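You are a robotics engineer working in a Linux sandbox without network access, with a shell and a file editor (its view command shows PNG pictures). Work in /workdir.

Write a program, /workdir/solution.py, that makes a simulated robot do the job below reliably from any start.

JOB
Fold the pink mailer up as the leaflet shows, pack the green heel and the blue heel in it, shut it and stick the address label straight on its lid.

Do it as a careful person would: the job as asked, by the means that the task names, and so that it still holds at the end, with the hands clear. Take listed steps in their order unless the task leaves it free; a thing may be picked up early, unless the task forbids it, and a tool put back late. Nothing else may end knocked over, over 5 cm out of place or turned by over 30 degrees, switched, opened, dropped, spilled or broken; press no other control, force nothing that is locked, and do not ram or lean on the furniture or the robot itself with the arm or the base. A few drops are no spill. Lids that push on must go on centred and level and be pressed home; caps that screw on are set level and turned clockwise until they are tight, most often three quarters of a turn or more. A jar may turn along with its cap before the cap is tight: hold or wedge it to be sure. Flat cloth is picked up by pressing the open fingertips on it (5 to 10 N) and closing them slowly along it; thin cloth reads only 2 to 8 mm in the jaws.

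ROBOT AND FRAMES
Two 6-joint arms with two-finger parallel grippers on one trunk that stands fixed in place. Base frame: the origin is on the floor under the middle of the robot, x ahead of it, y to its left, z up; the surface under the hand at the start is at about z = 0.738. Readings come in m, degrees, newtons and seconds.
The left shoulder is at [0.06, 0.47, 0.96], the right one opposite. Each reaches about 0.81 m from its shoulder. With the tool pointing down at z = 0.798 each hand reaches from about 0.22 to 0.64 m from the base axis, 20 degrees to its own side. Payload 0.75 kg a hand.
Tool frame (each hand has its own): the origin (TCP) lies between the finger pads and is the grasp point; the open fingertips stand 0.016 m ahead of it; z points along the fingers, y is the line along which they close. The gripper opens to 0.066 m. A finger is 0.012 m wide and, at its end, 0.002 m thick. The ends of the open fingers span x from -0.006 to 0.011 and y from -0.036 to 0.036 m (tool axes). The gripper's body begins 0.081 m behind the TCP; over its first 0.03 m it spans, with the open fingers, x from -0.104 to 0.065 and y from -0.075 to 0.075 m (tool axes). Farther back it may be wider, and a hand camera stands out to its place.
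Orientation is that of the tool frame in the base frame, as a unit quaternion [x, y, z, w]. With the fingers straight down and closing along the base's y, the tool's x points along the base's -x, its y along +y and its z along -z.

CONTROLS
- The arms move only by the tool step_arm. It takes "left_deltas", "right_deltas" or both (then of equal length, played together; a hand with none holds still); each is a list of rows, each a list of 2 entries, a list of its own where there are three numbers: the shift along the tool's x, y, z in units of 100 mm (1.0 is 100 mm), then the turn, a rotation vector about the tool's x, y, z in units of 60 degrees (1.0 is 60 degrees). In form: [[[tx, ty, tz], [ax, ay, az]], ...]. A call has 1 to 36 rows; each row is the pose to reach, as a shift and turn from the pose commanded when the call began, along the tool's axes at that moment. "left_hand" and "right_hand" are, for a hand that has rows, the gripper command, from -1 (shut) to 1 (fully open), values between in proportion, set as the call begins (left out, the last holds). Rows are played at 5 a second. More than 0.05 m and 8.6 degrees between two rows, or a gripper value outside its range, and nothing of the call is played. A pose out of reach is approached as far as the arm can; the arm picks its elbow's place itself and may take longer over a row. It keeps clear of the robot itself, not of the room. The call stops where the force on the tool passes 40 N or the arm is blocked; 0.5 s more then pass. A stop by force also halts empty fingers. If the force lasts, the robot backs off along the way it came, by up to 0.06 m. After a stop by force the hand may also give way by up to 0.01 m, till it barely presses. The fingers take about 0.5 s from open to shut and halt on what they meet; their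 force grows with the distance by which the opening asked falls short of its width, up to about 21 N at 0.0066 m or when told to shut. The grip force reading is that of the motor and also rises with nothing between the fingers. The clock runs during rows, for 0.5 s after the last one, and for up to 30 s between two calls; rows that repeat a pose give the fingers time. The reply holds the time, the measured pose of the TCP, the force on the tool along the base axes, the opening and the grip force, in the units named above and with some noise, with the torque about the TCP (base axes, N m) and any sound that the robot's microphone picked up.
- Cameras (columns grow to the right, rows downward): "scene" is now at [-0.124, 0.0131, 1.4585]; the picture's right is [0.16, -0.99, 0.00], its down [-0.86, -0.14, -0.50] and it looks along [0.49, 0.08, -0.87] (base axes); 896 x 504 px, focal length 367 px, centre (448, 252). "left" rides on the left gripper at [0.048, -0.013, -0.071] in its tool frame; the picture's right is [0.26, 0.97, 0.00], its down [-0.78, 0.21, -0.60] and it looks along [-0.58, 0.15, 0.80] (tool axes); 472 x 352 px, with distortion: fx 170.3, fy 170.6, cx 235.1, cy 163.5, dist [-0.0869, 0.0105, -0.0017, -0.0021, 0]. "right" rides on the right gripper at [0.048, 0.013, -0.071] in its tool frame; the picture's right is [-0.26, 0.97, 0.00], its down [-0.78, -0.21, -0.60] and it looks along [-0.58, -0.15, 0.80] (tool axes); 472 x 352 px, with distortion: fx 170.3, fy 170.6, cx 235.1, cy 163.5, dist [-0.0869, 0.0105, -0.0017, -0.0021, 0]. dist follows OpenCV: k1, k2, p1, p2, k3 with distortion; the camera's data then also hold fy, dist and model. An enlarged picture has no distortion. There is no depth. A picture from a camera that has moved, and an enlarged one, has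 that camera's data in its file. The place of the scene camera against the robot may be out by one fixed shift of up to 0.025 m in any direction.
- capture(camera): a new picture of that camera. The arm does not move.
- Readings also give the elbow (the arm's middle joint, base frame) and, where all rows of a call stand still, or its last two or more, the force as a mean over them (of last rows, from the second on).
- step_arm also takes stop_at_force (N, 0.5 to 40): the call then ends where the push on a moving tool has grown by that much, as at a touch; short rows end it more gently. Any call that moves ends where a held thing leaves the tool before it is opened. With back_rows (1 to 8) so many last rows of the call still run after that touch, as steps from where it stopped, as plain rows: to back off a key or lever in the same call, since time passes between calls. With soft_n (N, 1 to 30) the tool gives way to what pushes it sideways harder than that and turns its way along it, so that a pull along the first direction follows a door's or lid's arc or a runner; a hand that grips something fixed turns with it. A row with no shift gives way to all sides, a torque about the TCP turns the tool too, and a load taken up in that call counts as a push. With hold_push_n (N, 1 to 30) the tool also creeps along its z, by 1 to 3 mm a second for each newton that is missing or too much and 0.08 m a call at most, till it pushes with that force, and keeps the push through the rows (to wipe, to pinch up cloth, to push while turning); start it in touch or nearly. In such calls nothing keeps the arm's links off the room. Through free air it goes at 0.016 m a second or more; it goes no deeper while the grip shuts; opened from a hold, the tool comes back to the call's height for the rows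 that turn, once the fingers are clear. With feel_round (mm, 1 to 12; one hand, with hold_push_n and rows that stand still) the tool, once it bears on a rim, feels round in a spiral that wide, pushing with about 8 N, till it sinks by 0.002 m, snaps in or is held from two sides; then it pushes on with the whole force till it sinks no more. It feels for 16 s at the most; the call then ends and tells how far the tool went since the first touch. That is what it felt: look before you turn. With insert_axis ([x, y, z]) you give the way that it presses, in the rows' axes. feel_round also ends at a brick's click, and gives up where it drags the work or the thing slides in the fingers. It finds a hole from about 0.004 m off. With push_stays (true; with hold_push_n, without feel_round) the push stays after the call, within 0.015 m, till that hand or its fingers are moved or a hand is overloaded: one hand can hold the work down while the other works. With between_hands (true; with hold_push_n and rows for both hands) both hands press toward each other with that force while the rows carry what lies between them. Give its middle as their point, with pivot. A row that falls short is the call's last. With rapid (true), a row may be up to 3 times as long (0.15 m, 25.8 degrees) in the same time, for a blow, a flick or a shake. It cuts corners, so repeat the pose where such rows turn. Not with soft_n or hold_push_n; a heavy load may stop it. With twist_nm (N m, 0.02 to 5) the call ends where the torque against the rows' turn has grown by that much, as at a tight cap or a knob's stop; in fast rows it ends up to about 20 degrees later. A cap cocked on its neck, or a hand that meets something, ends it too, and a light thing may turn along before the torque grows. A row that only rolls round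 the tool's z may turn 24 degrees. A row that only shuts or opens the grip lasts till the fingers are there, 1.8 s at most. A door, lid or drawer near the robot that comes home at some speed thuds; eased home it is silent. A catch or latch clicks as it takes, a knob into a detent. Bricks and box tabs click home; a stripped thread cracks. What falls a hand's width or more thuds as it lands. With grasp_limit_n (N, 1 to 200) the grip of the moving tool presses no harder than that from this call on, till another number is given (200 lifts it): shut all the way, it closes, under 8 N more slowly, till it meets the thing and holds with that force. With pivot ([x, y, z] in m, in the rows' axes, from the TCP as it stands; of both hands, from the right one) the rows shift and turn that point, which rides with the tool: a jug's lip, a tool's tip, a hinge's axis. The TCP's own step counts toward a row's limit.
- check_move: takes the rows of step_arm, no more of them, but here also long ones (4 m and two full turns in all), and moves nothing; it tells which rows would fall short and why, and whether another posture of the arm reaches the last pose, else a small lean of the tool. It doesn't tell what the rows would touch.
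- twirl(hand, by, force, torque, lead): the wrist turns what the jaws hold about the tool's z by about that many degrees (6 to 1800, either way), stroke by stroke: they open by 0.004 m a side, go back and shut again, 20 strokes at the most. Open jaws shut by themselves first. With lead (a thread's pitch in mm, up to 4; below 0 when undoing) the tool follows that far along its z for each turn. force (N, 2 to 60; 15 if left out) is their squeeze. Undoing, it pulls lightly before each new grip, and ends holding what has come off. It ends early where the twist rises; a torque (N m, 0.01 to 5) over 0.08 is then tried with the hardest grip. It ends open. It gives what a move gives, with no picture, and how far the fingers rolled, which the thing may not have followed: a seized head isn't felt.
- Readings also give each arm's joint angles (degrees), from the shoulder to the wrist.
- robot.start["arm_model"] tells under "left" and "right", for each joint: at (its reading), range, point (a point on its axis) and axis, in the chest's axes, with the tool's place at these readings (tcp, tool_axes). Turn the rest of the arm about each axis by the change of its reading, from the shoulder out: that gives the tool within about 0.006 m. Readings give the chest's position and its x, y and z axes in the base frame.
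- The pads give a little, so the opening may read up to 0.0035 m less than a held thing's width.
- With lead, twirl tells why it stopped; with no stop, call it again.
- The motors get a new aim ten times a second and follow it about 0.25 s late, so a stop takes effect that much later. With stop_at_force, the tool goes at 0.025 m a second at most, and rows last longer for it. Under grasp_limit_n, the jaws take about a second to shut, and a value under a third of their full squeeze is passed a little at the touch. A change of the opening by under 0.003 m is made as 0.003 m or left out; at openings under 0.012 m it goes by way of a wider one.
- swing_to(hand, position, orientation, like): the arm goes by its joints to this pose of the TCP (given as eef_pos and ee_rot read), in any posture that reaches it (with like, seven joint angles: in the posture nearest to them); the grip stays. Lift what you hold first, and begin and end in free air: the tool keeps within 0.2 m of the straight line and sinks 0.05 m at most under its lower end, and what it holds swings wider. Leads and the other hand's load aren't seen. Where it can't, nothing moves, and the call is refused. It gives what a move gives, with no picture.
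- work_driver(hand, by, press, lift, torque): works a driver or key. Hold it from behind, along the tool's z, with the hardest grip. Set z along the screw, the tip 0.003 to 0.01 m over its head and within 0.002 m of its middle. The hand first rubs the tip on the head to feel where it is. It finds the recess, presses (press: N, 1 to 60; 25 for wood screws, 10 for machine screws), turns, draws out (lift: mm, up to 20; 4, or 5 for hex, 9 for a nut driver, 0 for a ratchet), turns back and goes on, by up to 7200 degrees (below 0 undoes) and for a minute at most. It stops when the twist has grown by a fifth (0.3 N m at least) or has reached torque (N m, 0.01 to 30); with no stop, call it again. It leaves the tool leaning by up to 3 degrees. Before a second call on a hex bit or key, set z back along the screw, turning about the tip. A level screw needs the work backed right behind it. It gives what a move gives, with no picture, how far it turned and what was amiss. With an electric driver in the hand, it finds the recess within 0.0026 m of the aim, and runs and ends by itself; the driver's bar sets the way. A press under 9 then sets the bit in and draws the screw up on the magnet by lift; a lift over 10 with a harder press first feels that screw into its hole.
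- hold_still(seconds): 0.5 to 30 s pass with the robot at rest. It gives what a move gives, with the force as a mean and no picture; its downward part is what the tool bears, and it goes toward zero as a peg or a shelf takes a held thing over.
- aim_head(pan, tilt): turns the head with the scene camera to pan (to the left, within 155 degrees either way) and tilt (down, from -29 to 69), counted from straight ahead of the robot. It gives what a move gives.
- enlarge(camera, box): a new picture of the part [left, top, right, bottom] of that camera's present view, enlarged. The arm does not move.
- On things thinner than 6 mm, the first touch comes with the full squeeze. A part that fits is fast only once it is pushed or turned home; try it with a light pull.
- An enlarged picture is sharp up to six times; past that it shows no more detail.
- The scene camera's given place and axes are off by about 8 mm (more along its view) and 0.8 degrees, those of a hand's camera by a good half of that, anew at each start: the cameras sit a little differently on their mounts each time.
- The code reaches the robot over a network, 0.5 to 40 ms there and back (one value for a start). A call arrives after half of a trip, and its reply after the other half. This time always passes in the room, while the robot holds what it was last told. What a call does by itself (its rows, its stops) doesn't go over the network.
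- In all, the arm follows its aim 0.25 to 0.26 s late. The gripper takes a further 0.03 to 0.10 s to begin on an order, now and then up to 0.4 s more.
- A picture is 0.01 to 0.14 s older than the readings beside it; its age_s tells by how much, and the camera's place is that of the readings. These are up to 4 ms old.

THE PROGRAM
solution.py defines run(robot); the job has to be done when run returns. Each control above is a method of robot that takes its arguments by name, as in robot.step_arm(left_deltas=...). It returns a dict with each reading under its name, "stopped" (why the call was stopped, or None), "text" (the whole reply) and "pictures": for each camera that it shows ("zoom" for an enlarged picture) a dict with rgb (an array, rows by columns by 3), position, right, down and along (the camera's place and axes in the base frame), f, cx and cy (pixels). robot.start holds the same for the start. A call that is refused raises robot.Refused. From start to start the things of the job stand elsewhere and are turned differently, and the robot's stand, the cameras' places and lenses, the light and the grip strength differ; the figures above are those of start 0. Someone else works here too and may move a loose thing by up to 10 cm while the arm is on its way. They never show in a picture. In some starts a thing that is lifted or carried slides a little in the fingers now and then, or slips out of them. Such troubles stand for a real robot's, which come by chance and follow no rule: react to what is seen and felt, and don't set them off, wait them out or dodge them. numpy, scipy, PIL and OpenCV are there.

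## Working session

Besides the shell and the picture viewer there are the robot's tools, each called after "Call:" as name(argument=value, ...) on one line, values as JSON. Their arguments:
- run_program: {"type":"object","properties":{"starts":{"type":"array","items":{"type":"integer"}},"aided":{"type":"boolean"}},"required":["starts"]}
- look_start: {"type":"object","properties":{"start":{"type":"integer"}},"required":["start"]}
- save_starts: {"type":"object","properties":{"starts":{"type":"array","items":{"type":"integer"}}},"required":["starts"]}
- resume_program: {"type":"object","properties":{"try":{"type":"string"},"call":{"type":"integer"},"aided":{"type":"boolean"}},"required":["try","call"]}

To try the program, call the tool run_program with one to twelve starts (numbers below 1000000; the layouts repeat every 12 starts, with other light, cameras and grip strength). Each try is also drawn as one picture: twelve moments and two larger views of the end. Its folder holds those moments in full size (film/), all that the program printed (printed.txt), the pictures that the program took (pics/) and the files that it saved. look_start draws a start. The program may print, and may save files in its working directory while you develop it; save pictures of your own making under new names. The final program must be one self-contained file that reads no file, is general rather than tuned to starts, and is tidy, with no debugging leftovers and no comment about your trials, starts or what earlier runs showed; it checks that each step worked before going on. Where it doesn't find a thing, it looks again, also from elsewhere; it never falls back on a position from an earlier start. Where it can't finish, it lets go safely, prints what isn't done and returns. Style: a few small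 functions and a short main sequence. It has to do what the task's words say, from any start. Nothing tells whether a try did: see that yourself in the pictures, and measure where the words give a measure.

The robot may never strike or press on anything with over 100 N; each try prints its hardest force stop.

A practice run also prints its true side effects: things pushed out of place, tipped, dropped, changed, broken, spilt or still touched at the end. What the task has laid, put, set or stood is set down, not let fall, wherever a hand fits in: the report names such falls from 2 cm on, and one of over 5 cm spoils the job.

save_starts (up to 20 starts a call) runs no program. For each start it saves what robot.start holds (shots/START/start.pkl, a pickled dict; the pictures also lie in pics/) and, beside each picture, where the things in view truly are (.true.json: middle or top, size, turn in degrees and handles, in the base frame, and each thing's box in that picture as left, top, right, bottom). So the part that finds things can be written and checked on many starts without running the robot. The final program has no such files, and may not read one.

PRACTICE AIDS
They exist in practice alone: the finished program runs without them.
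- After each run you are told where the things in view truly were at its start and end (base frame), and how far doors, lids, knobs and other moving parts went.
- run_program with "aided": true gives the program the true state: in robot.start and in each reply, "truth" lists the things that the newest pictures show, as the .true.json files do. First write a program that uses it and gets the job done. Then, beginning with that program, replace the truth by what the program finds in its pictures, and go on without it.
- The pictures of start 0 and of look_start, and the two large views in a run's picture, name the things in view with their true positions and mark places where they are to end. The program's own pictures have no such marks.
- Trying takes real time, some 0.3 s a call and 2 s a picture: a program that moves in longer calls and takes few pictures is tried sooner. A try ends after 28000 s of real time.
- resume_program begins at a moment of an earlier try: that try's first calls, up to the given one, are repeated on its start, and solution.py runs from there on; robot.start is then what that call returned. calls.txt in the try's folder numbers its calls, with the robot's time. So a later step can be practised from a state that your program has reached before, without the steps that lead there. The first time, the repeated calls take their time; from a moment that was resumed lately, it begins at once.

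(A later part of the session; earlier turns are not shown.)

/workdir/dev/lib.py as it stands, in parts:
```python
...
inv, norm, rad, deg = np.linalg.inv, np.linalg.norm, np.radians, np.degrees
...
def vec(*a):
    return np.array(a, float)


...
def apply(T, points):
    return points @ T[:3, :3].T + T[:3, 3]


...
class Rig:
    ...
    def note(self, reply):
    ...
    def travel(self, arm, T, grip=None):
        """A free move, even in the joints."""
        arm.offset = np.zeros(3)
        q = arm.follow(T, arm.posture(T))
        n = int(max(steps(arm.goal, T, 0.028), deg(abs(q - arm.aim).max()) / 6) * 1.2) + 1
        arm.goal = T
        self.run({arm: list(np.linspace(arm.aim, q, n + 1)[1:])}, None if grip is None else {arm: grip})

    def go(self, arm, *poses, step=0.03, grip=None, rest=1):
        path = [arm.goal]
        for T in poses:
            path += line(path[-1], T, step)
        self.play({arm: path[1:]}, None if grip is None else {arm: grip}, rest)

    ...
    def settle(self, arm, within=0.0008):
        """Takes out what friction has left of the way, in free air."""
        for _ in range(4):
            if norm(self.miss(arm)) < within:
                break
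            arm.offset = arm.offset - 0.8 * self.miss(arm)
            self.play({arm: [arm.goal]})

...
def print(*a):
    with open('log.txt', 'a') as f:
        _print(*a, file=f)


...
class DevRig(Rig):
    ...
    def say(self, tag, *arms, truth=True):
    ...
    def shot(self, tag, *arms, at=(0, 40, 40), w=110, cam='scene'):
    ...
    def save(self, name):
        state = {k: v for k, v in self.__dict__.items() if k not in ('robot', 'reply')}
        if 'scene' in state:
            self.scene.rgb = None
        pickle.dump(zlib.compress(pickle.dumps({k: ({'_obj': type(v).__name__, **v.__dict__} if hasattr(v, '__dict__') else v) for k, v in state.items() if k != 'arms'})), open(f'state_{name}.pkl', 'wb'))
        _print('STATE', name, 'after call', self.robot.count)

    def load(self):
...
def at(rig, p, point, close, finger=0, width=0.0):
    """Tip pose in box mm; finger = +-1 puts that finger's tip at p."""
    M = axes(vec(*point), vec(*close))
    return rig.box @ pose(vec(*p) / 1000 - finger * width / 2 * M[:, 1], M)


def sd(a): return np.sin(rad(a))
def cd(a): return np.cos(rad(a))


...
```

```bash
cd /workdir/dev && cat p3_see.py d_dev.py build.py dry.py show.sh e5.py e1.py
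```

```text
# ---------------------------------------------------------------- pictures

class View:
    """An undistorted picture with its camera's pose."""

    def __init__(self, picture):
        self.rgb = np.asarray(picture['rgb'], np.float32)
        self.f, self.centre = picture['f'], vec(picture['cx'], picture['cy'])
        U, _, V = np.linalg.svd(np.column_stack([picture['right'], picture['down'], picture['along']]))
        self.camera = pose(picture['position'], U @ V)

    def pixels(self, points):
        """Where points given in the camera's frame fall."""
        return points[..., :2] / np.maximum(points[..., 2:], 1e-3) * self.f + self.centre


HALF_OUTLINE = [
    [(13, -114), (85, -114), (85, -112.5), (109, -110.5), (134, -96.3), (134, -60.5), (130, -56.7)],
    [(132, -55.3), (149.2, -55.3), (149.2, -51.5), (214, -48), (214, -39)], [(214, -18), (214, 18)],
    [(214, 39), (214, 48), (149.2, 51.5), (149.2, 55.3), (132, 55.3)],
    [(130, 56.7), (134, 60.5), (134, 96.3), (109, 110.5), (85, 112.5)],
    [(87, 119), (95, 123), (105, 131), (115, 142.5), (128.3, 162), (128.3, 194.5), (77, 213), (77, 220), (72.2, 220),
     (72.2, 252), (70.5, 260.4), (65.8, 267.6), (58.6, 272.3), (50.2, 274), (0, 274)],
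    [(79.3, 17), (79.3, 39), (83.7, 39), (83.7, 17)], [(79.3, -39), (79.3, -17), (83.7, -17), (83.7, -39)]]


def outline():
    """Points along the flat blank's cut edges, and their outward normals."""
    points, normals = [], []
    for chain in HALF_OUTLINE:
        for a, b in zip(np.array(chain), np.array(chain[1:])):
            n, t = int(norm(b - a) / 3), unit(b - a)
            for k in range(n if n > 1 else 0):
                x, y = a + (b - a) * (k + 0.5) / n
                points += [(x, y, 3), (-x, y, 3)]
                normals += [(t[1], -t[0], 0), (-t[1], -t[0], 0)]
    return np.array(points) / 1000, np.array(normals)


def fit_flat(view, T, reaches=(40, 25, 14, 8, 5, 3, 3)):
    """Refines the flat blank's pose T in the camera's frame; also gives the share of edge points that fit."""
    P, N = outline()
    smooth = cv2.GaussianBlur(view.rgb, (0, 0), 1.5)
    light = cv2.GaussianBlur(view.rgb @ np.float32([0.4, 0, 0.6]), (0, 0), 1)
    pink = np.float32((smooth @ vec(1, -2, 1) / (smooth.sum(2) + 30) > 0.05) & (smooth[..., 2] > 90))
    dark = np.float32(smooth.max(2) < 45)
    for reach in reaches:
        X = apply(T, P)
        u = view.pixels(X)
        t = view.pixels(apply(T, P + 1e-4 * np.cross([0, 0, 1], N))) - u
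        n = t[:, ::-1] * (1, -1) / (norm(t, axis=1, keepdims=True) + 1e-12)
        n *= np.sign((n * (view.pixels(apply(T, P + 1e-4 * N)) - u)).sum(1))[:, None]
        s = np.arange(-reach - 4, reach + 4.01, 0.5)
        S = u[:, None] + s[None, :, None] * n[:, None]
        v, pk, dk = (map_coordinates(im, [S[..., 1], S[..., 0]], order=1, mode='nearest') for im in (light, pink, dark))
        G = (v[:, 7:-9] - v[:, 9:-7]) * (pk[:, :-16] > 0.5) * (dk[:, 16:] < 0.5)
        k = np.clip((G * (1 - 0.5 * abs(s[8:-8]) / reach)).argmax(1), 1, G.shape[1] - 2)
        a, b, c = (G[np.arange(len(k)), k + j] for j in (-1, 0, 1))
        found = u + n * (s[8:-8][k] + 0.5 * np.clip(0.5 * (a - c) / np.minimum(a - 2 * b + c, -1e-6), -1, 1))[:, None]
        ok = (X[:, 2] > 0.03) & (u > 5).all(1) & (u < vec(*light.shape[::-1]) - 5).all(1) & (b > 6)
        if ok.sum() < 60:
            return T, 0

        def off(x):
            return ((view.pixels(apply(T @ small(x), P[ok])) - found[ok]) * n[ok]).sum(1)
        fit = least_squares(off, np.zeros(6), loss='cauchy', f_scale=max(0.5, reach / 5), x_scale=[1e-3] * 3 + [1e-2] * 3)
        T = T @ small(fit.x)
    good = (abs(off(np.zeros(6))) < 1).sum()
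    return T, good / max(ok.sum(), 200)


def flat_pose(x, y, yaw, z):
    return pose((x, y, z), rz(yaw))


ERROR_SPREAD = np.r_[rad([0.5, 0.5, 0.6, 2, 1.2, 2.5]), [0.005] * 3, rad([0.3] * 3), [0.005] * 3, rad([0.5] * 3)]


def calibrate(rig, sights, box):
    """Fits both arms' errors and the blank's place to sights: (arm, joints, camera mount, blank in camera)."""
    def unpack(x):
        return {arm: x[4 + 18 * i:22 + 18 * i] * ERROR_SPREAD for i, arm in enumerate(rig.arms)}

    def off(x):
        errors, B, out = unpack(x), flat_pose(*x[:4]), [x[4:] * 0.4]
        for arm, q, mount, seen in sights:
            E = inv(arm.tool(q, errors[arm]) @ small(errors[arm][12:]) @ mount) @ B @ inv(seen)
            out += [E[:3, 3] * 1000, rotvec(E[:3, :3]) * 250]
        return np.concatenate(out)
    start = np.r_[box[:2, 3], np.arctan2(box[1, 0], box[0, 0]), box[2, 3], np.zeros(36)]
    fit = least_squares(off, start, loss='soft_l1', x_scale=np.r_[[0.005] * 4, np.ones(36)])
    for arm, error in unpack(fit.x).items():
        arm.error = error
    return flat_pose(*fit.x[:4]), np.std(fit.fun[36:])


# ---------------------------------------------------------------- DEV
import pickle, base64, zlib, time
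np.set_printoptions(precision=1, suppress=True, linewidth=200)
_print = print


def print(*a):
    with open('log.txt', 'a') as f:
        _print(*a, file=f)


NAMES = ['front wall', 'back wall', 'lid', 'tuck flap'] + [s + ' ' + n for s in ('left', 'right') for n in ('front ear', 'back ear', 'outer wall', 'wall top', 'inner wall', 'lid wing')]
SHORT = ['F', 'B', 'L', 'T'] + [s + n for s in 'lr' for n in ('fe', 'be', 'o', 't', 'i', 'w')]


def true_box(reply):
    for t in reply.get('truth') or []:
        if t['name'] == 'pink mailer':
            return flat_pose(*t['centre'][:2], rad(t['yaw']), t['centre'][2] - 0.0015)


class DevRig(Rig):
    calls = 0
    log = []
    verbose = False

    def trace(self, plans, reply):
        self.log.append(({a.name: (a.q.copy(), a.aim.copy(), a.way.copy(), a.command.copy(), a.offset.copy(), a.force.copy()) for a in plans}))
        for l in reply['text'].split('\n'):
            if not l.startswith(('left_', 'right_', 'chest', 'head', 'clock', 'right joints', 'left joints')):
                print('   !', l[:150])

    def say(self, tag, *arms, truth=True):
        s = tag
        B = inv(self.box)
        for a in arms:
            s += f' | {a.name[0]} at {apply(B, a.tip()[:3, 3]) * 1000} miss {B[:3, :3] @ self.miss(a) * 1000} F {B[:3, :3] @ a.force} w{a.width * 1000:.1f}'
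        if truth:
            tr = {t['name'].replace('pink mailer ', ''): t for t in self.reply.get('truth') or []}
            s += ' | ' + ' '.join(f"{k}{tr[n]['now']:.0f}" for n, k in zip(NAMES, SHORT) if n in tr and abs(tr[n]['now']) > 0.6)
            if 'pink mailer' in tr:
                m = tr['pink mailer']
                s += f" box {m['centre']} {m['yaw']} t{m['tilt']}"
        print(s)

    def shot(self, tag, *arms, at=(0, 40, 40), w=110, cam='scene'):
        if cam == 'scene':
            u = self.scene.pixels(apply(inv(self.scene.camera) @ self.box, vec(*at) / 1000))
            v = self.picture('scene', (u[0] - w, u[1] - w * 9 / 16, u[0] + w, u[1] + w * 9 / 16))
        else:
            v = self.picture(cam)
        DevRig.n = getattr(DevRig, 'n', 0) + 1
        cv2.imwrite(f's{DevRig.n:02d}_{tag.replace(" ", "_")}.jpg', v.rgb[..., ::-1].astype(np.uint8))
        self.say(tag, *arms)
        return v

    def save(self, name):
        state = {k: v for k, v in self.__dict__.items() if k not in ('robot', 'reply')}
        if 'scene' in state:
            self.scene.rgb = None
        pickle.dump(zlib.compress(pickle.dumps({k: ({'_obj': type(v).__name__, **v.__dict__} if hasattr(v, '__dict__') else v) for k, v in state.items() if k != 'arms'})), open(f'state_{name}.pkl', 'wb'))
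        _print('STATE', name, 'after call', self.robot.count)

    def load(self):
        for k, v in pickle.loads(zlib.decompress(base64.b64decode(STATE))).items():
            if isinstance(v, dict) and '_obj' in v:
                o = globals()[v['_obj']].__new__(globals()[v['_obj']])
                o.__dict__.update({a: b for a, b in v.items() if a != '_obj'})
                v = o
            setattr(self, k, v)
        self.arms = (self.left, self.right)
        for a in self.arms:
            a.servo = getattr(a, 'servo', SERVO.copy())
            a.offset = getattr(a, 'offset', np.zeros(3))
            a.goal = getattr(a, 'goal', a.tip(a.aim))
        if type(self.robot._r).__name__ == 'Fake':
            self.robot._r.attach(self)


class Counted:
    def __init__(self, robot, count=0):
        self._r, self.count, self.start, self.Refused = robot, count, robot.start, robot.Refused

    def __getattr__(self, k):
        f = getattr(self._r, k)

        def call(**kw):
            self.count += 1
            return f(**kw)
        return call


def at(rig, p, point, close, finger=0, width=0.0):
    """Tip pose in box mm; finger = +-1 puts that finger's tip at p."""
    M = axes(vec(*point), vec(*close))
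    return rig.box @ pose(vec(*p) / 1000 - finger * width / 2 * M[:, 1], M)


def sd(a): return np.sin(rad(a))
def cd(a): return np.cos(rad(a))


def guarded(body):
    def run(robot):
        rig = DevRig(Counted(robot, COUNT))
        if STATE: rig.load()
        try:
            body(rig, *rig.arms)
        except Failed as e:
            print('FAILED', e)
            if type(robot).__name__ == 'Fake': raise
            rig.shot('failed', *rig.arms)
        pickle.dump(rig.log, open('log.pkl', 'wb'))
    return run
"""build.py exp.py [run_dir state_name]: concatenates the parts into ../solution.py"""
import sys, glob, base64, pickle, re, os
os.chdir(os.path.dirname(os.path.abspath(__file__)))
src=''.join(open(f).read() for f in sorted(glob.glob('p[0-9]_*.py')))+open('d_dev.py').read()
if len(sys.argv)>2:
    run=sys.argv[2]
    n=re.findall(rf'STATE {sys.argv[3]} after call (\d+)',open(f'../runs/{run}/printed.txt').read())[-1]
    src+=f"\nSTATE={base64.b64encode(pickle.load(open(f'../runs/{run}/state_{sys.argv[3]}.pkl','rb')))!r}\nCOUNT={n}\n"
    print('resume',run,'call',n)
else: src+="\nSTATE=None\nCOUNT=0\n"
open('lib.py','w').write(src)
open('../solution.py','w').write(src+open(sys.argv[1]).read())
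"""Runs solution.py on a kinematic stand-in, to catch reach and coding errors."""
import sys, os, pickle, numpy as np, importlib.util
os.makedirs('/tmp/dry',exist_ok=True); os.chdir('/tmp/dry'); os.system('rm -f /tmp/dry/*')
spec=importlib.util.spec_from_file_location('sol','/workdir/solution.py'); S=importlib.util.module_from_spec(spec); sys.modules['sol']=S; spec.loader.exec_module(S)
class Fake:
    Refused=ValueError
    start=pickle.load(open('/workdir/shots/3/start.pkl','rb'))
    rows=0
    def attach(self,rig): self.rig=rig
    def reply(self):
        r={'stopped':None,'text':''}
        for a in self.rig.arms:
            T=S.fk(a.side,a.aim); n=a.name
            r.update({n+'_eef_pos':T[:3,3],n+'_ee_rot':S.Rotation.from_matrix(T[:3,:3]).as_quat(),n+'_joint angles':np.insert(S.deg(a.aim),2,0),n+'_width':a.width,n+'_ft_force':[0,0,0],n+'_mean force':[0,0,0],n+'_grip_force':0})
        return r
    def step_arm(self,**k):
        for a in self.rig.arms:
            if a.name+'_hand' in k: a.width=(k[a.name+'_hand']+1)*.033
        self.rows+=3+max(len(v) for n,v in k.items() if 'deltas' in n); return self.reply()
    def __getattr__(self,k): return lambda **kw: self.reply()
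    def enlarge(self,**k): return {'pictures':{'zoom':self.start['pictures']['scene']},'text':''}
f=Fake(); S.run(f); print('dry ok, s',f.rows/5); os.system("grep -h 'CLASH\\|^#' log.txt 2>/dev/null | head -%s"%(sys.argv[1] if len(sys.argv)>1 else 20))
#!/bin/bash
# show.sh [cols] [width] [glob]: log and montage of the newest run
cd /workdir; d=runs/$(ls -t runs | head -1); echo $d; cut -c1-230 $d/log.txt 2>/dev/null; grep -A12 Traceback $d/printed.txt | tail -4
rm -f pics/m.png; ls $d/s[0-9]*.jpg >/dev/null 2>&1 && python3 dev/mont.py pics/m.png ${1:-4} ${2:-420} $(ls $d/${3:-s[0-9]*}.jpg)

@guarded
def run(rig, L, R):
    e = 58
    sp = lambda x, z, e=e: at(rig, (x, 0, z), (-cd(e), 0, -sd(e)), (-1, 0, 0), -1, 0.066)
    def tip(): return apply(inv(rig.box) @ R.tip(), vec(0, -R.width / 2, 0)) * 1000
    arc = lambda a, r, c=152: (c + r * cd(a), 1.5 + r * sd(a))
    rig.go(R, sp(214.5, 1.3), sp(212, 1.8), sp(211, 4), sp(210, 8), step=0.002)
    for a in (20, 35, 50, 65):
        rig.go(R, *[sp(*arc(b, 57.5)) for b in (a - 7, a)], step=0.003); rig.shot(f'arc{a}', R, at=(150,0,30), w=60); print(tip())
    rig.go(R, sp(*arc(65, 80)), sp(230, 80)); rig.shot('free', R, at=(150,0,30), w=60)
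    for k in range(3):
        rig.note(rig.robot.hold_still(seconds=4)); rig.say('wait')
    rig.save('b')

def home(arm):
    return pose((0.30, -0.40 * arm.side, 1.0), axes(vec(0, 0, -1), vec(0, 1, 0)))


def run(robot):
    rig = DevRig(Counted(robot))
    rng = np.random.default_rng(1)
    box = true_box(robot.start)
    for arm in rig.arms:
        rig.swing(arm, arm.joints(home(arm), arm.q))
    rig.robot.aim_head(pan=3, tilt=55)
    rig.scene = View(rig.robot.capture(camera='scene')['pictures']['scene'])
    sights = []
    for arm in rig.arms:
        n = 0
        while n < 9:
            tilt, az = rad(rng.uniform(0, 55)), rng.uniform(-np.pi, np.pi)
            z = vec(np.sin(tilt) * np.cos(az), np.sin(tilt) * np.sin(az), -np.cos(tilt))
            M = axes(z, vec(0, 1, 0)) @ rz(rng.uniform(-2.5, 2.5))
            p = apply(box, vec(0, .05, 0)) + vec(*rng.uniform(-.06, .06, 2), 0) - M @ vec(-.3, 0, .95) * rng.uniform(.11, .2)
            T = pose(p, M)
            if p[2] < 0.84 or not .27 < p[0] < .46 or not .27 < (p - .13 * z)[0] < .5: continue
            if any(slack(q := arm.joints(P)) < 6 or q[4] < .3 or abs(q[3]) > 1.6 for P in line(arm.tip(arm.aim), T)): continue
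            rig.go(arm, T, rest=2); n += 1
            v = rig.picture(arm.name)
            mount = inv(fk(arm.side, arm.q)) @ v.camera
            seen, share = fit_flat(v, inv(v.camera) @ box)
            if share > .8: sights.append((arm, arm.q, mount, seen))
            print(arm.name, round(share, 2), rig.miss(arm) * 1000, deg(arm.q - arm.aim).round(2).tolist(), arm.way, weight(arm.side, arm.q))
        rig.go(arm, home(arm))
    t = time.time()
    rig.box, rms = calibrate(rig, sights, box)
    print(time.time() - t, rms, (rig.box - box)[:3, 3] * 1000)
    for arm in rig.arms: print(deg(arm.error[:6]), arm.error[6:9] * 1000, arm.error[12:15] * 1000)
    rig.save('cal')
    pickle.dump(rig.log, open('log.pkl', 'wb'))
```

View /workdir/start0/pics/000_scene.png

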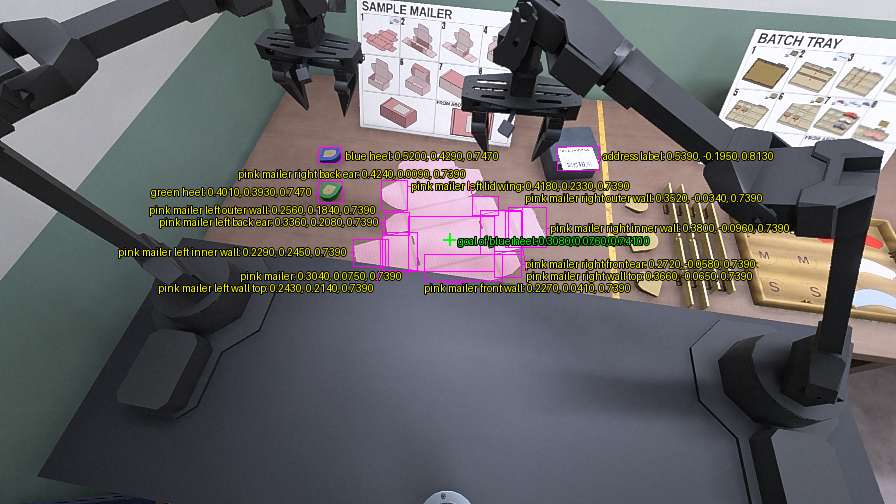

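View /workdir/pics/m.png

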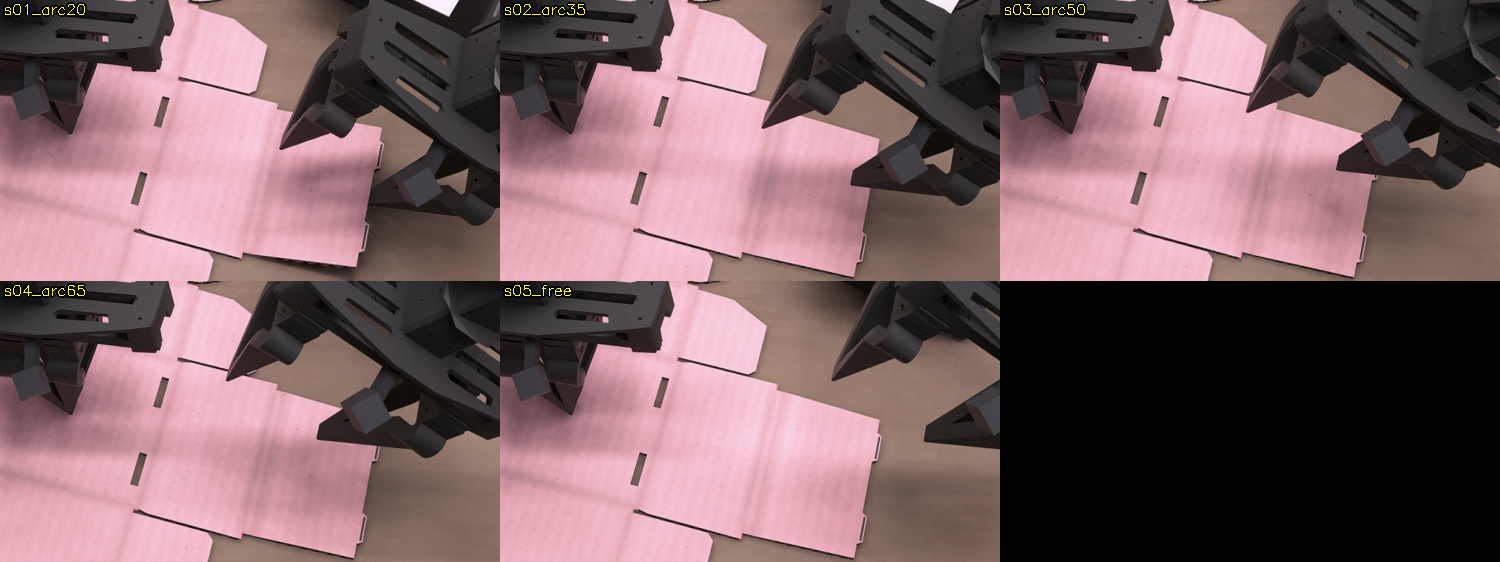

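```bash
cd /workdir && cat runs/013_start3/log.txt; cat runs/012_start3/log.txt; cat dev/e3.py; python3 -c "
import json
d=json.load(open('shots/3/pics/000_scene.true.json')) if __import__('os').path.exists('shots/3/pics/000_scene.true.json') else None
print(json.dumps(d)[:3500])
"; ls shots/3 shots/3/pics; ls runs/002_start0 runs/002_start0/pics runs/003_start0/pics; nproc
```

```text
arc20 | r at [184.    1.5  32.1] miss [ 6.   1.5 -6.6] F [ 8.2 -0.1 -1.4] w66.0 | rt6 ri6 box [0.338, 0.038, 0.745] -104.0 t0
[212.3   1.4  15. ]
arc35 | r at [170.9  -0.2  52.1] miss [-0.2 -0.2  0.1] F [-0.5 -0.2 -2.6] w66.0 |  box [0.339, 0.039, 0.745] -104.0 t0
[198.9  -0.1  34.6]
arc50 | r at [160.5   0.2  63. ] miss [-0.5  0.2 -0. ] F [ 0.7  0.6 -3. ] w66.0 |  box [0.339, 0.039, 0.745] -104.0 t0
[188.5   0.2  45.6]
arc65 | r at [147.9  -0.3  70.8] miss [-0.5 -0.3 -0.3] F [ 4.5 -1.3  0.1] w66.0 |  box [0.339, 0.039, 0.745] -104.0 t0
[175.7  -0.2  53.1]
free | r at [202.1  -0.5  97.6] miss [ 0.1 -0.5  0.1] F [-4.9  2.1 -3.3] w66.0 |  box [0.339, 0.039, 0.745] -104.0 t0
wait |  box [0.339, 0.039, 0.745] -104.0 t0
wait |  box [0.339, 0.039, 0.745] -104.0 t0
wait |  box [0.339, 0.039, 0.745] -104.0 t0
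hold | l at [30.1  0.5  3.2] miss [0.1 0.5 6.2] F [-6.3 -5.2  9.8] w0.0 |  box [0.337, 0.037, 0.745] -104.0 t0
above [217.9  -1.3   5. ] | r at [189.9  -1.2  22.4] miss [ 1.3 -1.2 -1.1] F [ 1.3 -0.2  0.5] w66.0 |  box [0.337, 0.037, 0.745] -104.0 t0
down [217.7  -1.1   1.5] | r at [189.7  -0.8  19. ] miss [ 1.2 -0.8  0.8] F [11.  -3.8 13.7] w66.0 |  box [0.337, 0.037, 0.745] -104.0 t0
up1.3 | r at [188.2   0.   19.5] miss [1.7 0.  0.7] F [15.6 -4.8 15.8] w66.0 |  box [0.337, 0.037, 0.745] -104.0 t0
[216.1  -0.2   1.8]
up1.8 | r at [187.1   0.2  19.3] miss [ 3.1  0.2 -0. ] F [17.1 -5.7 14.6] w66.0 |  box [0.337, 0.037, 0.745] -104.0 t0
[215.1   0.1   1.8]
up4 | r at [187.    0.1  19.1] miss [ 4.   0.1 -2.4] F [ 8.8 -1.8 -1. ] w66.0 |  box [0.337, 0.037, 0.745] -104.0 t0
[215.1   0.1   1.9]
up8 | r at [186.    1.3  19.5] miss [ 4.   1.3 -6. ] F [ 6.3  1.4 -3.2] w66.0 |  box [0.338, 0.037, 0.745] -104.0 t0
[214.2   1.2   2.4]
up20 | r at [185.    1.1  30.9] miss [ 6.   1.1 -6.6] F [ 8.4  0.9 -2.1] w66.0 | rt5 ri5 box [0.338, 0.037, 0.745] -104.0 t0
[213.3   1.   14. ]
up45 | r at [165.9  -0.3  62.6] miss [-1.1 -0.3  0.2] F [-0.6  0.5 -4.1] w66.0 |  box [0.339, 0.039, 0.745] -104.0 t0
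[193.8  -0.5  45. ]

@guarded
def run(rig, L, R):
    hold = lambda z: at(rig, (30, 0, z), (0.25, 0, -1), (-1, 0, 0))
    rig.travel(L, hold(100), grip=0); rig.go(L, hold(9)); rig.settle(L)
    rig.go(L, hold(-3), step=0.004); rig.say('hold', L)
    e = 58
    sp = lambda x, z, e=e: at(rig, (x, 0, z), (-cd(e), 0, -sd(e)), (-1, 0, 0), -1, 0.066)
    def tip(): return apply(inv(rig.box) @ R.tip(), vec(0, -R.width / 2, 0)) * 1000
    rig.travel(R, sp(220, 90), grip=0.066); rig.go(R, sp(216.5, 6)); rig.settle(R); rig.say(f'above {tip()}', R)
    rig.go(R, sp(216.5, 0.7), step=0.002); rig.say(f'down {tip()}', R)
    rig.save('a')
    for x, z in [(214.5, 1.3), (212, 1.8), (211, 4), (210, 8), (207, 20), (195, 45)]:
        rig.go(R, sp(x, z), step=0.002); rig.shot(f'up{z}', R, at=(150,0,30), w=60); print(tip())
    rig.save('b')
{"time_s": 0.0, "things": [{"name": "pink mailer", "centre": [0.337, 0.037, 0.745], "size": [0.176, 0.108, 0.003], "yaw": -104.0, "tilt": 0, "foot_top_z": [0.744, 0.747], "box": [466, 222, 547, 285]}, {"name": "green heel", "centre": [0.36, 0.385, 0.753], "size": [0.055, 0.047, 0.019], "yaw": -7.0, "tilt": 0, "foot_top_z": [0.744, 0.763], "box": [374, 199, 395, 220]}, {"name": "pink mailer inside", "top": [0.341, 0.036, 0.747], "size": [0.132, 0.081], "yaw": -104.0}, {"name": "blue heel", "centre": [0.531, 0.244, 0.753], "size": [0.055, 0.047, 0.019], "yaw": 15.0, "tilt": 0, "foot_top_z": [0.744, 0.763], "box": [446, 169, 462, 187]}, {"name": "address label", "centre": [0.428, -0.192, 0.819], "size": [0.085, 0.07, 0.0], "yaw": -121.0, "tilt": 0, "foot_top_z": [0.819, 0.82], "box": [591, 214, 638, 252]}, {"name": "pink mailer right outer wall", "centre": [0.308, -0.078, 0.745], "moves": "turns", "axis": [-0.97, 0.25, 0.0], "pivot": [0.316, -0.049, 0.745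], "now": -0.0, "shut_open": [90.0, 0.0], "box": [528, 253, 570, 299]}, {"name": "pink mailer right back ear", "centre": [0.391, -0.089, 0.745], "handles": [[0.383, -0.105, 0.745]], "moves": "turns", "axis": [-0.97, 0.25, 0.0], "pivot": [0.399, -0.066, 0.745], "now": 0.0, "shut_open": [90.0, 0.0], "box": [547, 236, 571, 260]}, {"name": "pink mailer right wall top", "centre": [0.3, -0.111, 0.745], "moves": "turns", "axis": [-0.97, 0.25, 0.0], "pivot": [0.301, -0.108, 0.745], "now": 0.0, "shut_open": [90.0, 0.0], "box": [552, 265, 571, 299]}, {"name": "pink mailer back wall", "centre": [0.419, 0.016, 0.745], "moves": "turns", "axis": [-0.25, -0.97, 0.0], "pivot": [0.39, 0.024, 0.745], "now": -0.0, "shut_open": [90.0, 0.0], "box": [488, 208, 556, 252]}, {"name": "pink mailer right inner wall", "centre": [0.292, -0.143, 0.745], "handles": [[0.286, -0.165, 0.745]], "moves": "turns", "axis": [-0.97, 0.25, 0.0], "pivot": [0.299, -0.114, 0.745], "now": 0.0, "shut_open": [90.0, 0.0], "box": [555, 267, 594, 311]}, {"name": "pink mailer right front ear", "centre": [0.23, -0.048, 0.745], "handles": [[0.229, -0.066, 0.745]], "moves": "turns", "axis": [-0.97, 0.25, 0.0], "pivot": [0.234, -0.024, 0.745], "now": -0.0, "shut_open": [90.0, 0.0], "box": [518, 286, 545, 307]}, {"name": "pink mailer right lid wing", "centre": [0.476, -0.101, 0.745], "handles": [[0.481, -0.124, 0.745]], "moves": "turns", "axis": [-0.97, 0.25, 0.0], "pivot": [0.479, -0.078, 0.745], "now": 0.0, "shut_open": [90.0, 0.0], "box": [553, 210, 583, 236]}, {"name": "pink mailer front wall", "centre": [0.256, 0.058, 0.745], "moves": "turns", "axis": [0.25, 0.97, 0.0], "pivot": [0.285, 0.05, 0.745], "now": 0.0, "shut_open": [90.0, 0.0], "box": [454, 252, 527, 300]}, {"name": "pink mailer lid", "centre": [0.5, -0.004, 0.745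], "moves": "turns", "axis": [-0.25, -0.97, 0.0], "pivot": [0.449, 0.009, 0.745], "now": -0.0, "shut_open": [90.0, 0.0], "box": [502, 185, 569, 234]}, {"name": "label feeder", "centre": [0.469, -0.217, 0.781], "size": [0.12, 0.118, 0.075], "yaw": -121.0, "tilt": 0, "foot_top_z": [0.744, 0.819], "box": [583, 197, 660, 264]}, {"name": "pink mailer left back ear", "centre": [0.445, 0.122, 0.745], "handles": [[0.445, 0.141, 0.745]], "moves": "turns", "axis": [0.97, -0.25, 0.0], "pivot": [0.441, 0.098, 0.745], "now": 0.0, "shut_open": [90.0, 0.0], "box": [474, 204, 499, 222]}]}
shots/3:
pics
start.pkl

shots/3/pics:
000_left.json
000_left.png
000_left.true.json
000_right.json
000_right.png
000_right.true.json
000_scene.json
000_scene.png
000_scene.true.json
runs/002_start0:
calls.txt
film
film.png
pics
printed.txt
solution.py

runs/002_start0/pics:
000_left.json
000_left.png
000_right.json
000_right.png
000_scene.json
000_scene.png
005_scene.json
005_scene.png
006_zoom.json
006_zoom.png
007_zoom.json
007_zoom.png
008_zoom.json
008_zoom.png
009_zoom.json
009_zoom.png
010_zoom.json
010_zoom.png
011_zoom.json
011_zoom.png
012_zoom.json
012_zoom.png
013_zoom.json
013_zoom.png

runs/003_start0/pics:
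000_left.json
000_left.png
000_right.json
000_right.png
000_scene.json
000_scene.png
003_scene.json
003_scene.png
005_zoom.json
005_zoom.png
008_zoom.json
008_zoom.png
010_zoom.json
010_zoom.png
012_zoom.json
012_zoom.png
015_zoom.json
015_zoom.png
2
```

```bash
cd /workdir && python3 dev/mont.py pics/m.png 2 800 runs/002_start0/pics/00[6-9]_zoom.png runs/002_start0/pics/01[0-1]_zoom.png; cat dev/mont.py; cat runs/013_start3/calls.txt | tail -5 | cut -c1-400
```

```text
import sys, cv2, numpy as np
# usage: mont.py out cols width files...
out, cols, w = sys.argv[1], int(sys.argv[2]), int(sys.argv[3])
ims=[]
import os
gam=float(os.environ.get('GAM',1))
for f in sys.argv[4:]:
    im=cv2.imread(f); im=cv2.resize(im,(w,int(im.shape[0]*w/im.shape[1])),interpolation=cv2.INTER_AREA if im.shape[1]>w else cv2.INTER_CUBIC)
    if gam!=1: im=(255*(im/255.)**gam).astype(np.uint8)
    cv2.putText(im,os.path.basename(f)[:-4],(3,14),0,0.5,(0,0,0),3); cv2.putText(im,os.path.basename(f)[:-4],(3,14),0,0.5,(0,255,255),1); ims.append(im)
rows=[]
for i in range(0,len(ims),cols):
    r=ims[i:i+cols]; h=max(x.shape[0] for x in r)
    r=[np.pad(x,((0,h-x.shape[0]),(0,0),(0,0))) for x in r]+[np.zeros((h,w,3),np.uint8)]*(cols-len(r))
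    rows.append(np.hstack(r))
cv2.imwrite(out,np.vstack(rows))
62 99.9 s step_arm
63 99.9 s enlarge
64 104.4 s hold_still
65 109.0 s hold_still
66 113.5 s hold_still
```

View /workdir/pics/m.png

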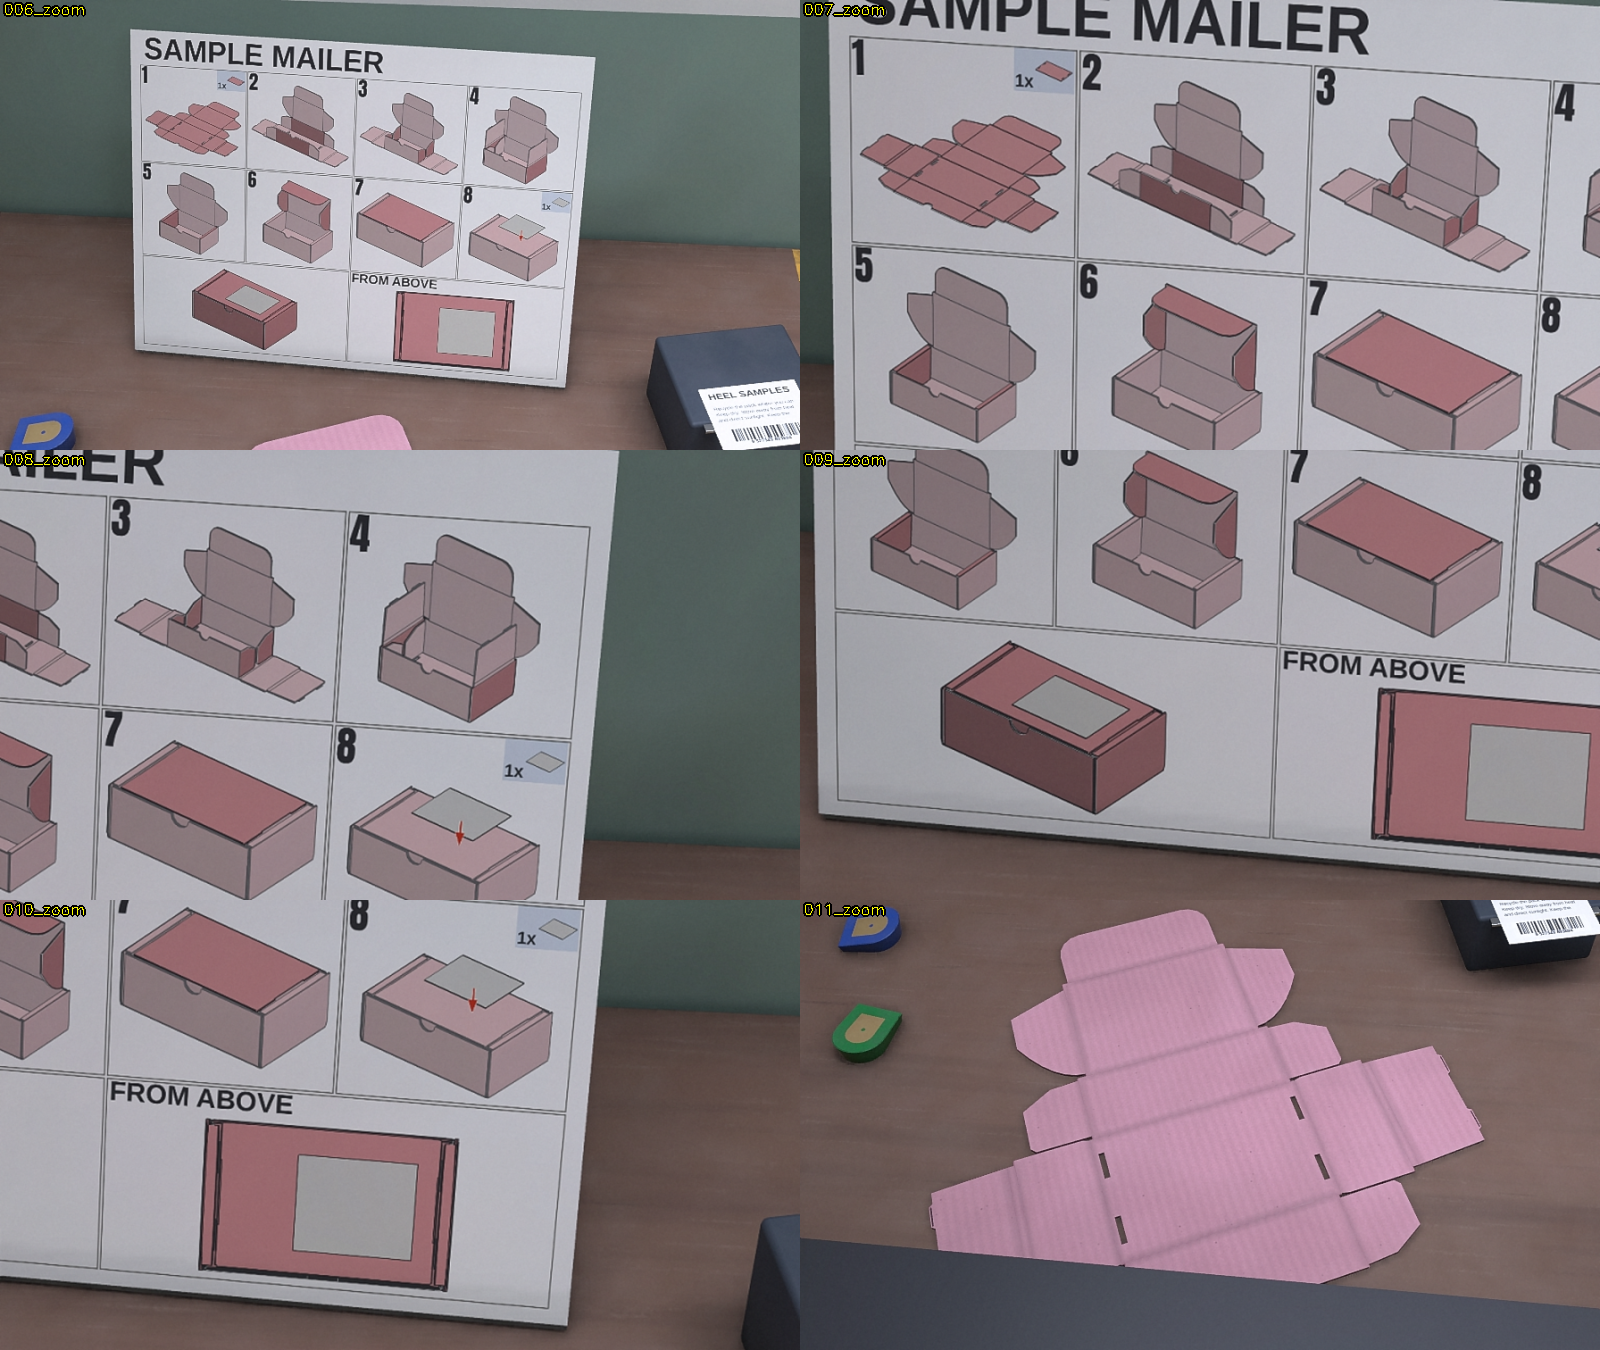

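```bash
cd /workdir/dev && cat > e6.py <<'EOF'

@guarded
def run(rig, L, R):
    hold = lambda z: at(rig, (30, 0, z), (0.2, 0, -1), (-1, 0, 0))
    rig.travel(L, hold(100), grip=0); rig.go(L, hold(9)); rig.settle(L)
    rig.go(L, hold(-6), step=0.004); rig.say('hold', L)
    e = 75
    sp = lambda x, z, e=e: at(rig, (x, 0, z), (-cd(e), 0, -sd(e)), (-1, 0, 0), -1, 0.066)
    def tip(): return apply(inv(rig.box) @ R.tip(), vec(0, -R.width / 2, 0)) * 1000
    rig.travel(R, sp(220, 90), grip=0.066); rig.go(R, sp(216, 5)); rig.settle(R); rig.shot(f'above', R, at=(150,0,30), w=60)
    rig.go(R, sp(216, 0.8), step=0.002); rig.say(f'down {tip()}', R)
    rig.go(R, sp(211, 1.0), step=0.002); rig.say(f'in {tip()}', R)
    rig.save('a')
    arc = lambda a, r, c=156: (c + r * cd(a), 1 + r * sd(a))
    for a in range(6, 80, 8):
        rig.go(R, sp(*arc(a, 54.5)), step=0.003); rig.say(f'arc{a} {tip()}', R)
    rig.shot('top', R, at=(150,0,30), w=60)
    rig.go(R, sp(*arc(78, 70)), sp(230, 80)); rig.shot('free', R, at=(150,0,30), w=60)
    for k in range(2):
        rig.note(rig.robot.hold_still(seconds=5)); rig.say('wait')
    rig.save('b')
EOF
python3 build.py e6.py 005_start3 cal && python3 dry.py
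```

```text
resume 005_start3 call 42
STATE a after call 50
STATE b after call 65
dry ok, s 31.2
```

Call:
resume_program(try="005_start3", call=42, aided=true)

```text
start 3: the program ran to its end; ended at 119 s after 31 calls; force stops 0; side effects: sp box is still touched; picture: runs/014_start3/film.png
truly, at the start (base frame, m): pink mailer middle [0.337, 0.037, 0.745], turned -104.0 degrees; green heel middle [0.36, 0.385, 0.753], turned -7.0 degrees; pink mailer inside top [0.341, 0.036, 0.747], turned -104.0 degrees; blue heel middle [0.531, 0.244, 0.753], turned 15.0 degrees; address label middle [0.428, -0.192, 0.819], turned -121.0 degrees; pink mailer right outer wall middle [0.308, -0.078, 0.745], turned to -0.0 degrees (shut 90.0, open 0.0); pink mailer right back ear middle [0.391, -0.089, 0.745], turned to 0.0 degrees (shut 90.0, open 0.0); pink mailer right wall top middle [0.3, -0.111, 0.745], turned to 0.0 degrees (shut 90.0, open 0.0); pink mailer back wall middle [0.419, 0.016, 0.745], turned to -0.0 degrees (shut 90.0, open 0.0); pink mailer right inner wall middle [0.292, -0.143, 0.745], turned to 0.0 degrees (shut 90.0, open 0.0); pink mailer right front ear middle [0.23, -0.048, 0.745], turned to -0.0 degrees (shut 90.0, open 0.0); pink mailer right lid wing middle [0.476, -0.101, 0.745], turned to 0.0 degrees (shut 90.0, open 0.0); pink mailer front wall middle [0.256, 0.058, 0.745], turned to 0.0 degrees (shut 90.0, open 0.0); pink mailer lid middle [0.5, -0.004, 0.745], turned to -0.0 degrees (shut 90.0, open 0.0); label feeder middle [0.469, -0.217, 0.781], turned -121.0 degrees; pink mailer left back ear middle [0.445, 0.122, 0.745], turned to 0.0 degrees (shut 90.0, open 0.0)
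truly, at the end (base frame, m): pink mailer middle [0.341, 0.033, 0.745], turned -104.0 degrees; green heel middle [0.36, 0.385, 0.753], turned -7.0 degrees; pink mailer inside top [0.344, 0.032, 0.747], turned -104.0 degrees; address label middle [0.428, -0.192, 0.819], turned -121.0 degrees; pink mailer back wall middle [0.423, 0.013, 0.745], turned to -0.0 degrees (shut 90.0, open 0.0); pink mailer right outer wall middle [0.312, -0.083, 0.745], turned to 0.0 degrees (shut 90.0, open 0.0); pink mailer front wall middle [0.259, 0.053, 0.745], turned to 0.0 degrees (shut 90.0, open 0.0); pink mailer right inner wall middle [0.296, -0.148, 0.745], turned to 0.0 degrees (shut 90.0, open 0.0); pink mailer right wall top middle [0.304, -0.115, 0.745], turned to -0.0 degrees (shut 90.0, open 0.0); pink mailer right back ear middle [0.395, -0.092, 0.745], turned to 0.0 degrees (shut 90.0, open 0.0); pink mailer right front ear middle [0.234, -0.053, 0.745], turned to 0.0 degrees (shut 90.0, open 0.0); pink mailer left outer wall middle [0.369, 0.149, 0.745], turned to -0.0 degrees (shut 90.0, open 0.0); pink mailer left back ear middle [0.447, 0.119, 0.745], turned to 0.0 degrees (shut 90.0, open 0.0); pink mailer left front ear middle [0.286, 0.158, 0.745], turned to 0.0 degrees (shut 90.0, open 0.0); pink mailer lid middle [0.503, -0.007, 0.745], turned to 0.0 degrees (shut 90.0, open 0.0); pink mailer right lid wing middle [0.48, -0.103, 0.745], turned to 0.0 degrees (shut 90.0, open 0.0)
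truly, parts that move: pink mailer right outer wall turns from 90 (shut) to 0 (open) degrees: -0 at the start, -0 to -0 on the way, 0 at the end; pink mailer right back ear turns from 90 (shut) to 0 (open) degrees: 0 at the start, 0 to 0 on the way, 0 at the end; pink mailer right wall top turns from 90 (shut) to 0 (open) degrees: 0 at the start, 0 to 0 on the way, -0 at the end; pink mailer back wall turns from 90 (shut) to 0 (open) degrees: -0 at the start, -0 to -0 on the way, -0 at the end; pink mailer right inner wall turns from 90 (shut) to 0 (open) degrees: 0 at the start, 0 to 0 on the way, 0 at the end; pink mailer right front ear turns from 90 (shut) to 0 (open) degrees: -0 at the start, -0 to -0 on the way, 0 at the end; pink mailer right lid wing turns from 90 (shut) to 0 (open) degrees: 0 at the start, 0 to 0 on the way, 0 at the end; pink mailer front wall turns from 90 (shut) to 0 (open) degrees: 0 at the start, 0 to 0 on the way, 0 at the end
STATE a after call 58
STATE b after call 73
```

```bash
cd /workdir && dev/show.sh 3 420
```

```text
runs/014_start3
hold | l at [35.7  4.5  3.2] miss [5.7 4.5 9.2] F [-3.9 -2.6 13.1] w0.0 |  box [0.34, 0.033, 0.745] -104.0 t0
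above | r at [184.2  -0.5  13.7] miss [ 0.  -0.5  0.1] F [-1.   0.5  1.8] w66.0 |  box [0.34, 0.032, 0.745] -104.0 t0
down [216.8  -0.4   3.7] | r at [185.   -0.6  12.3] miss [ 0.8 -0.6  3. ] F [ 4.1 -0.7 13. ] w66.0 |  box [0.34, 0.032, 0.745] -104.0 t0
in [215.6  -0.1   3.5] | r at [183.6  -0.1  11.8] miss [ 4.5 -0.1  2.3] F [18.7 -4.9 19.6] w66.0 |  box [0.34, 0.033, 0.745] -104.0 t0
arc6 [209.5   1.3   6.7] | r at [177.6   1.4  15.1] miss [-0.8  1.4 -0.1] F [ 1.1 -0.4 -4.2] w66.0 |  box [0.34, 0.033, 0.745] -104.0 t0
arc14 [208.6   0.9  14.3] | r at [176.7   1.   22.8] miss [-0.3  1.   0.1] F [ 1.5 -0.1 -3.9] w66.0 |  box [0.34, 0.033, 0.745] -104.0 t0
arc22 [206.5   1.3  22.3] | r at [174.6   1.4  30.7] miss [-0.1  1.4  0.8] F [ 0.2 -0.  -4.2] w66.0 |  box [0.34, 0.033, 0.745] -104.0 t0
arc30 [202.6   1.2  29. ] | r at [170.7   1.3  37.5] miss [-0.6  1.3  0.7] F [ 1.3 -0.3 -4.5] w66.0 |  box [0.34, 0.033, 0.745] -104.0 t0
arc38 [198.9   1.2  35. ] | r at [167.    1.4  43.4] miss [-0.1  1.4  0.3] F [ 0.9  0.1 -4.1] w66.0 |  box [0.34, 0.033, 0.745] -104.0 t0
arc46 [193.9   0.4  40.7] | r at [162.    0.5  49.1] miss [0.  0.5 0.3] F [-0.  -0.6 -3.3] w66.0 |  box [0.34, 0.033, 0.745] -104.0 t0
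arc54 [188.    1.   45.9] | r at [156.1   1.1  54.4] miss [-0.   1.1  0.7] F [ 2.5 -0.9 -1.8] w66.0 |  box [0.34, 0.033, 0.745] -104.0 t0
arc62 [180.8   0.9  49.3] | r at [148.9   1.1  57.9] miss [-0.8  1.1  0.3] F [ 5.  -1.6  0.5] w66.0 |  box [0.34, 0.033, 0.745] -104.0 t0
arc70 [174.2   1.1  53.2] | r at [142.4   1.1  61.8] miss [-0.4  1.1  1. ] F [ 5.  -1.6  0.3] w66.0 |  box [0.34, 0.033, 0.745] -104.0 t0
arc78 [166.9   0.3  54.3] | r at [135.1   0.3  62.9] miss [-0.4  0.3  0.1] F [ 5.7 -1.2  0.2] w66.0 |  box [0.34, 0.033, 0.745] -104.0 t0
top | r at [135.1   0.3  62.9] miss [-0.4  0.3  0.1] F [ 5.7 -1.2  0.2] w66.0 |  box [0.34, 0.033, 0.745] -104.0 t0
free | r at [198.6   0.1  88.4] miss [ 0.5  0.1 -0.2] F [-5.   2.  -1.5] w66.0 |  box [0.34, 0.033, 0.745] -104.0 t0
wait |  box [0.341, 0.033, 0.745] -104.0 t0
wait |  box [0.341, 0.033, 0.745] -104.0 t0
```

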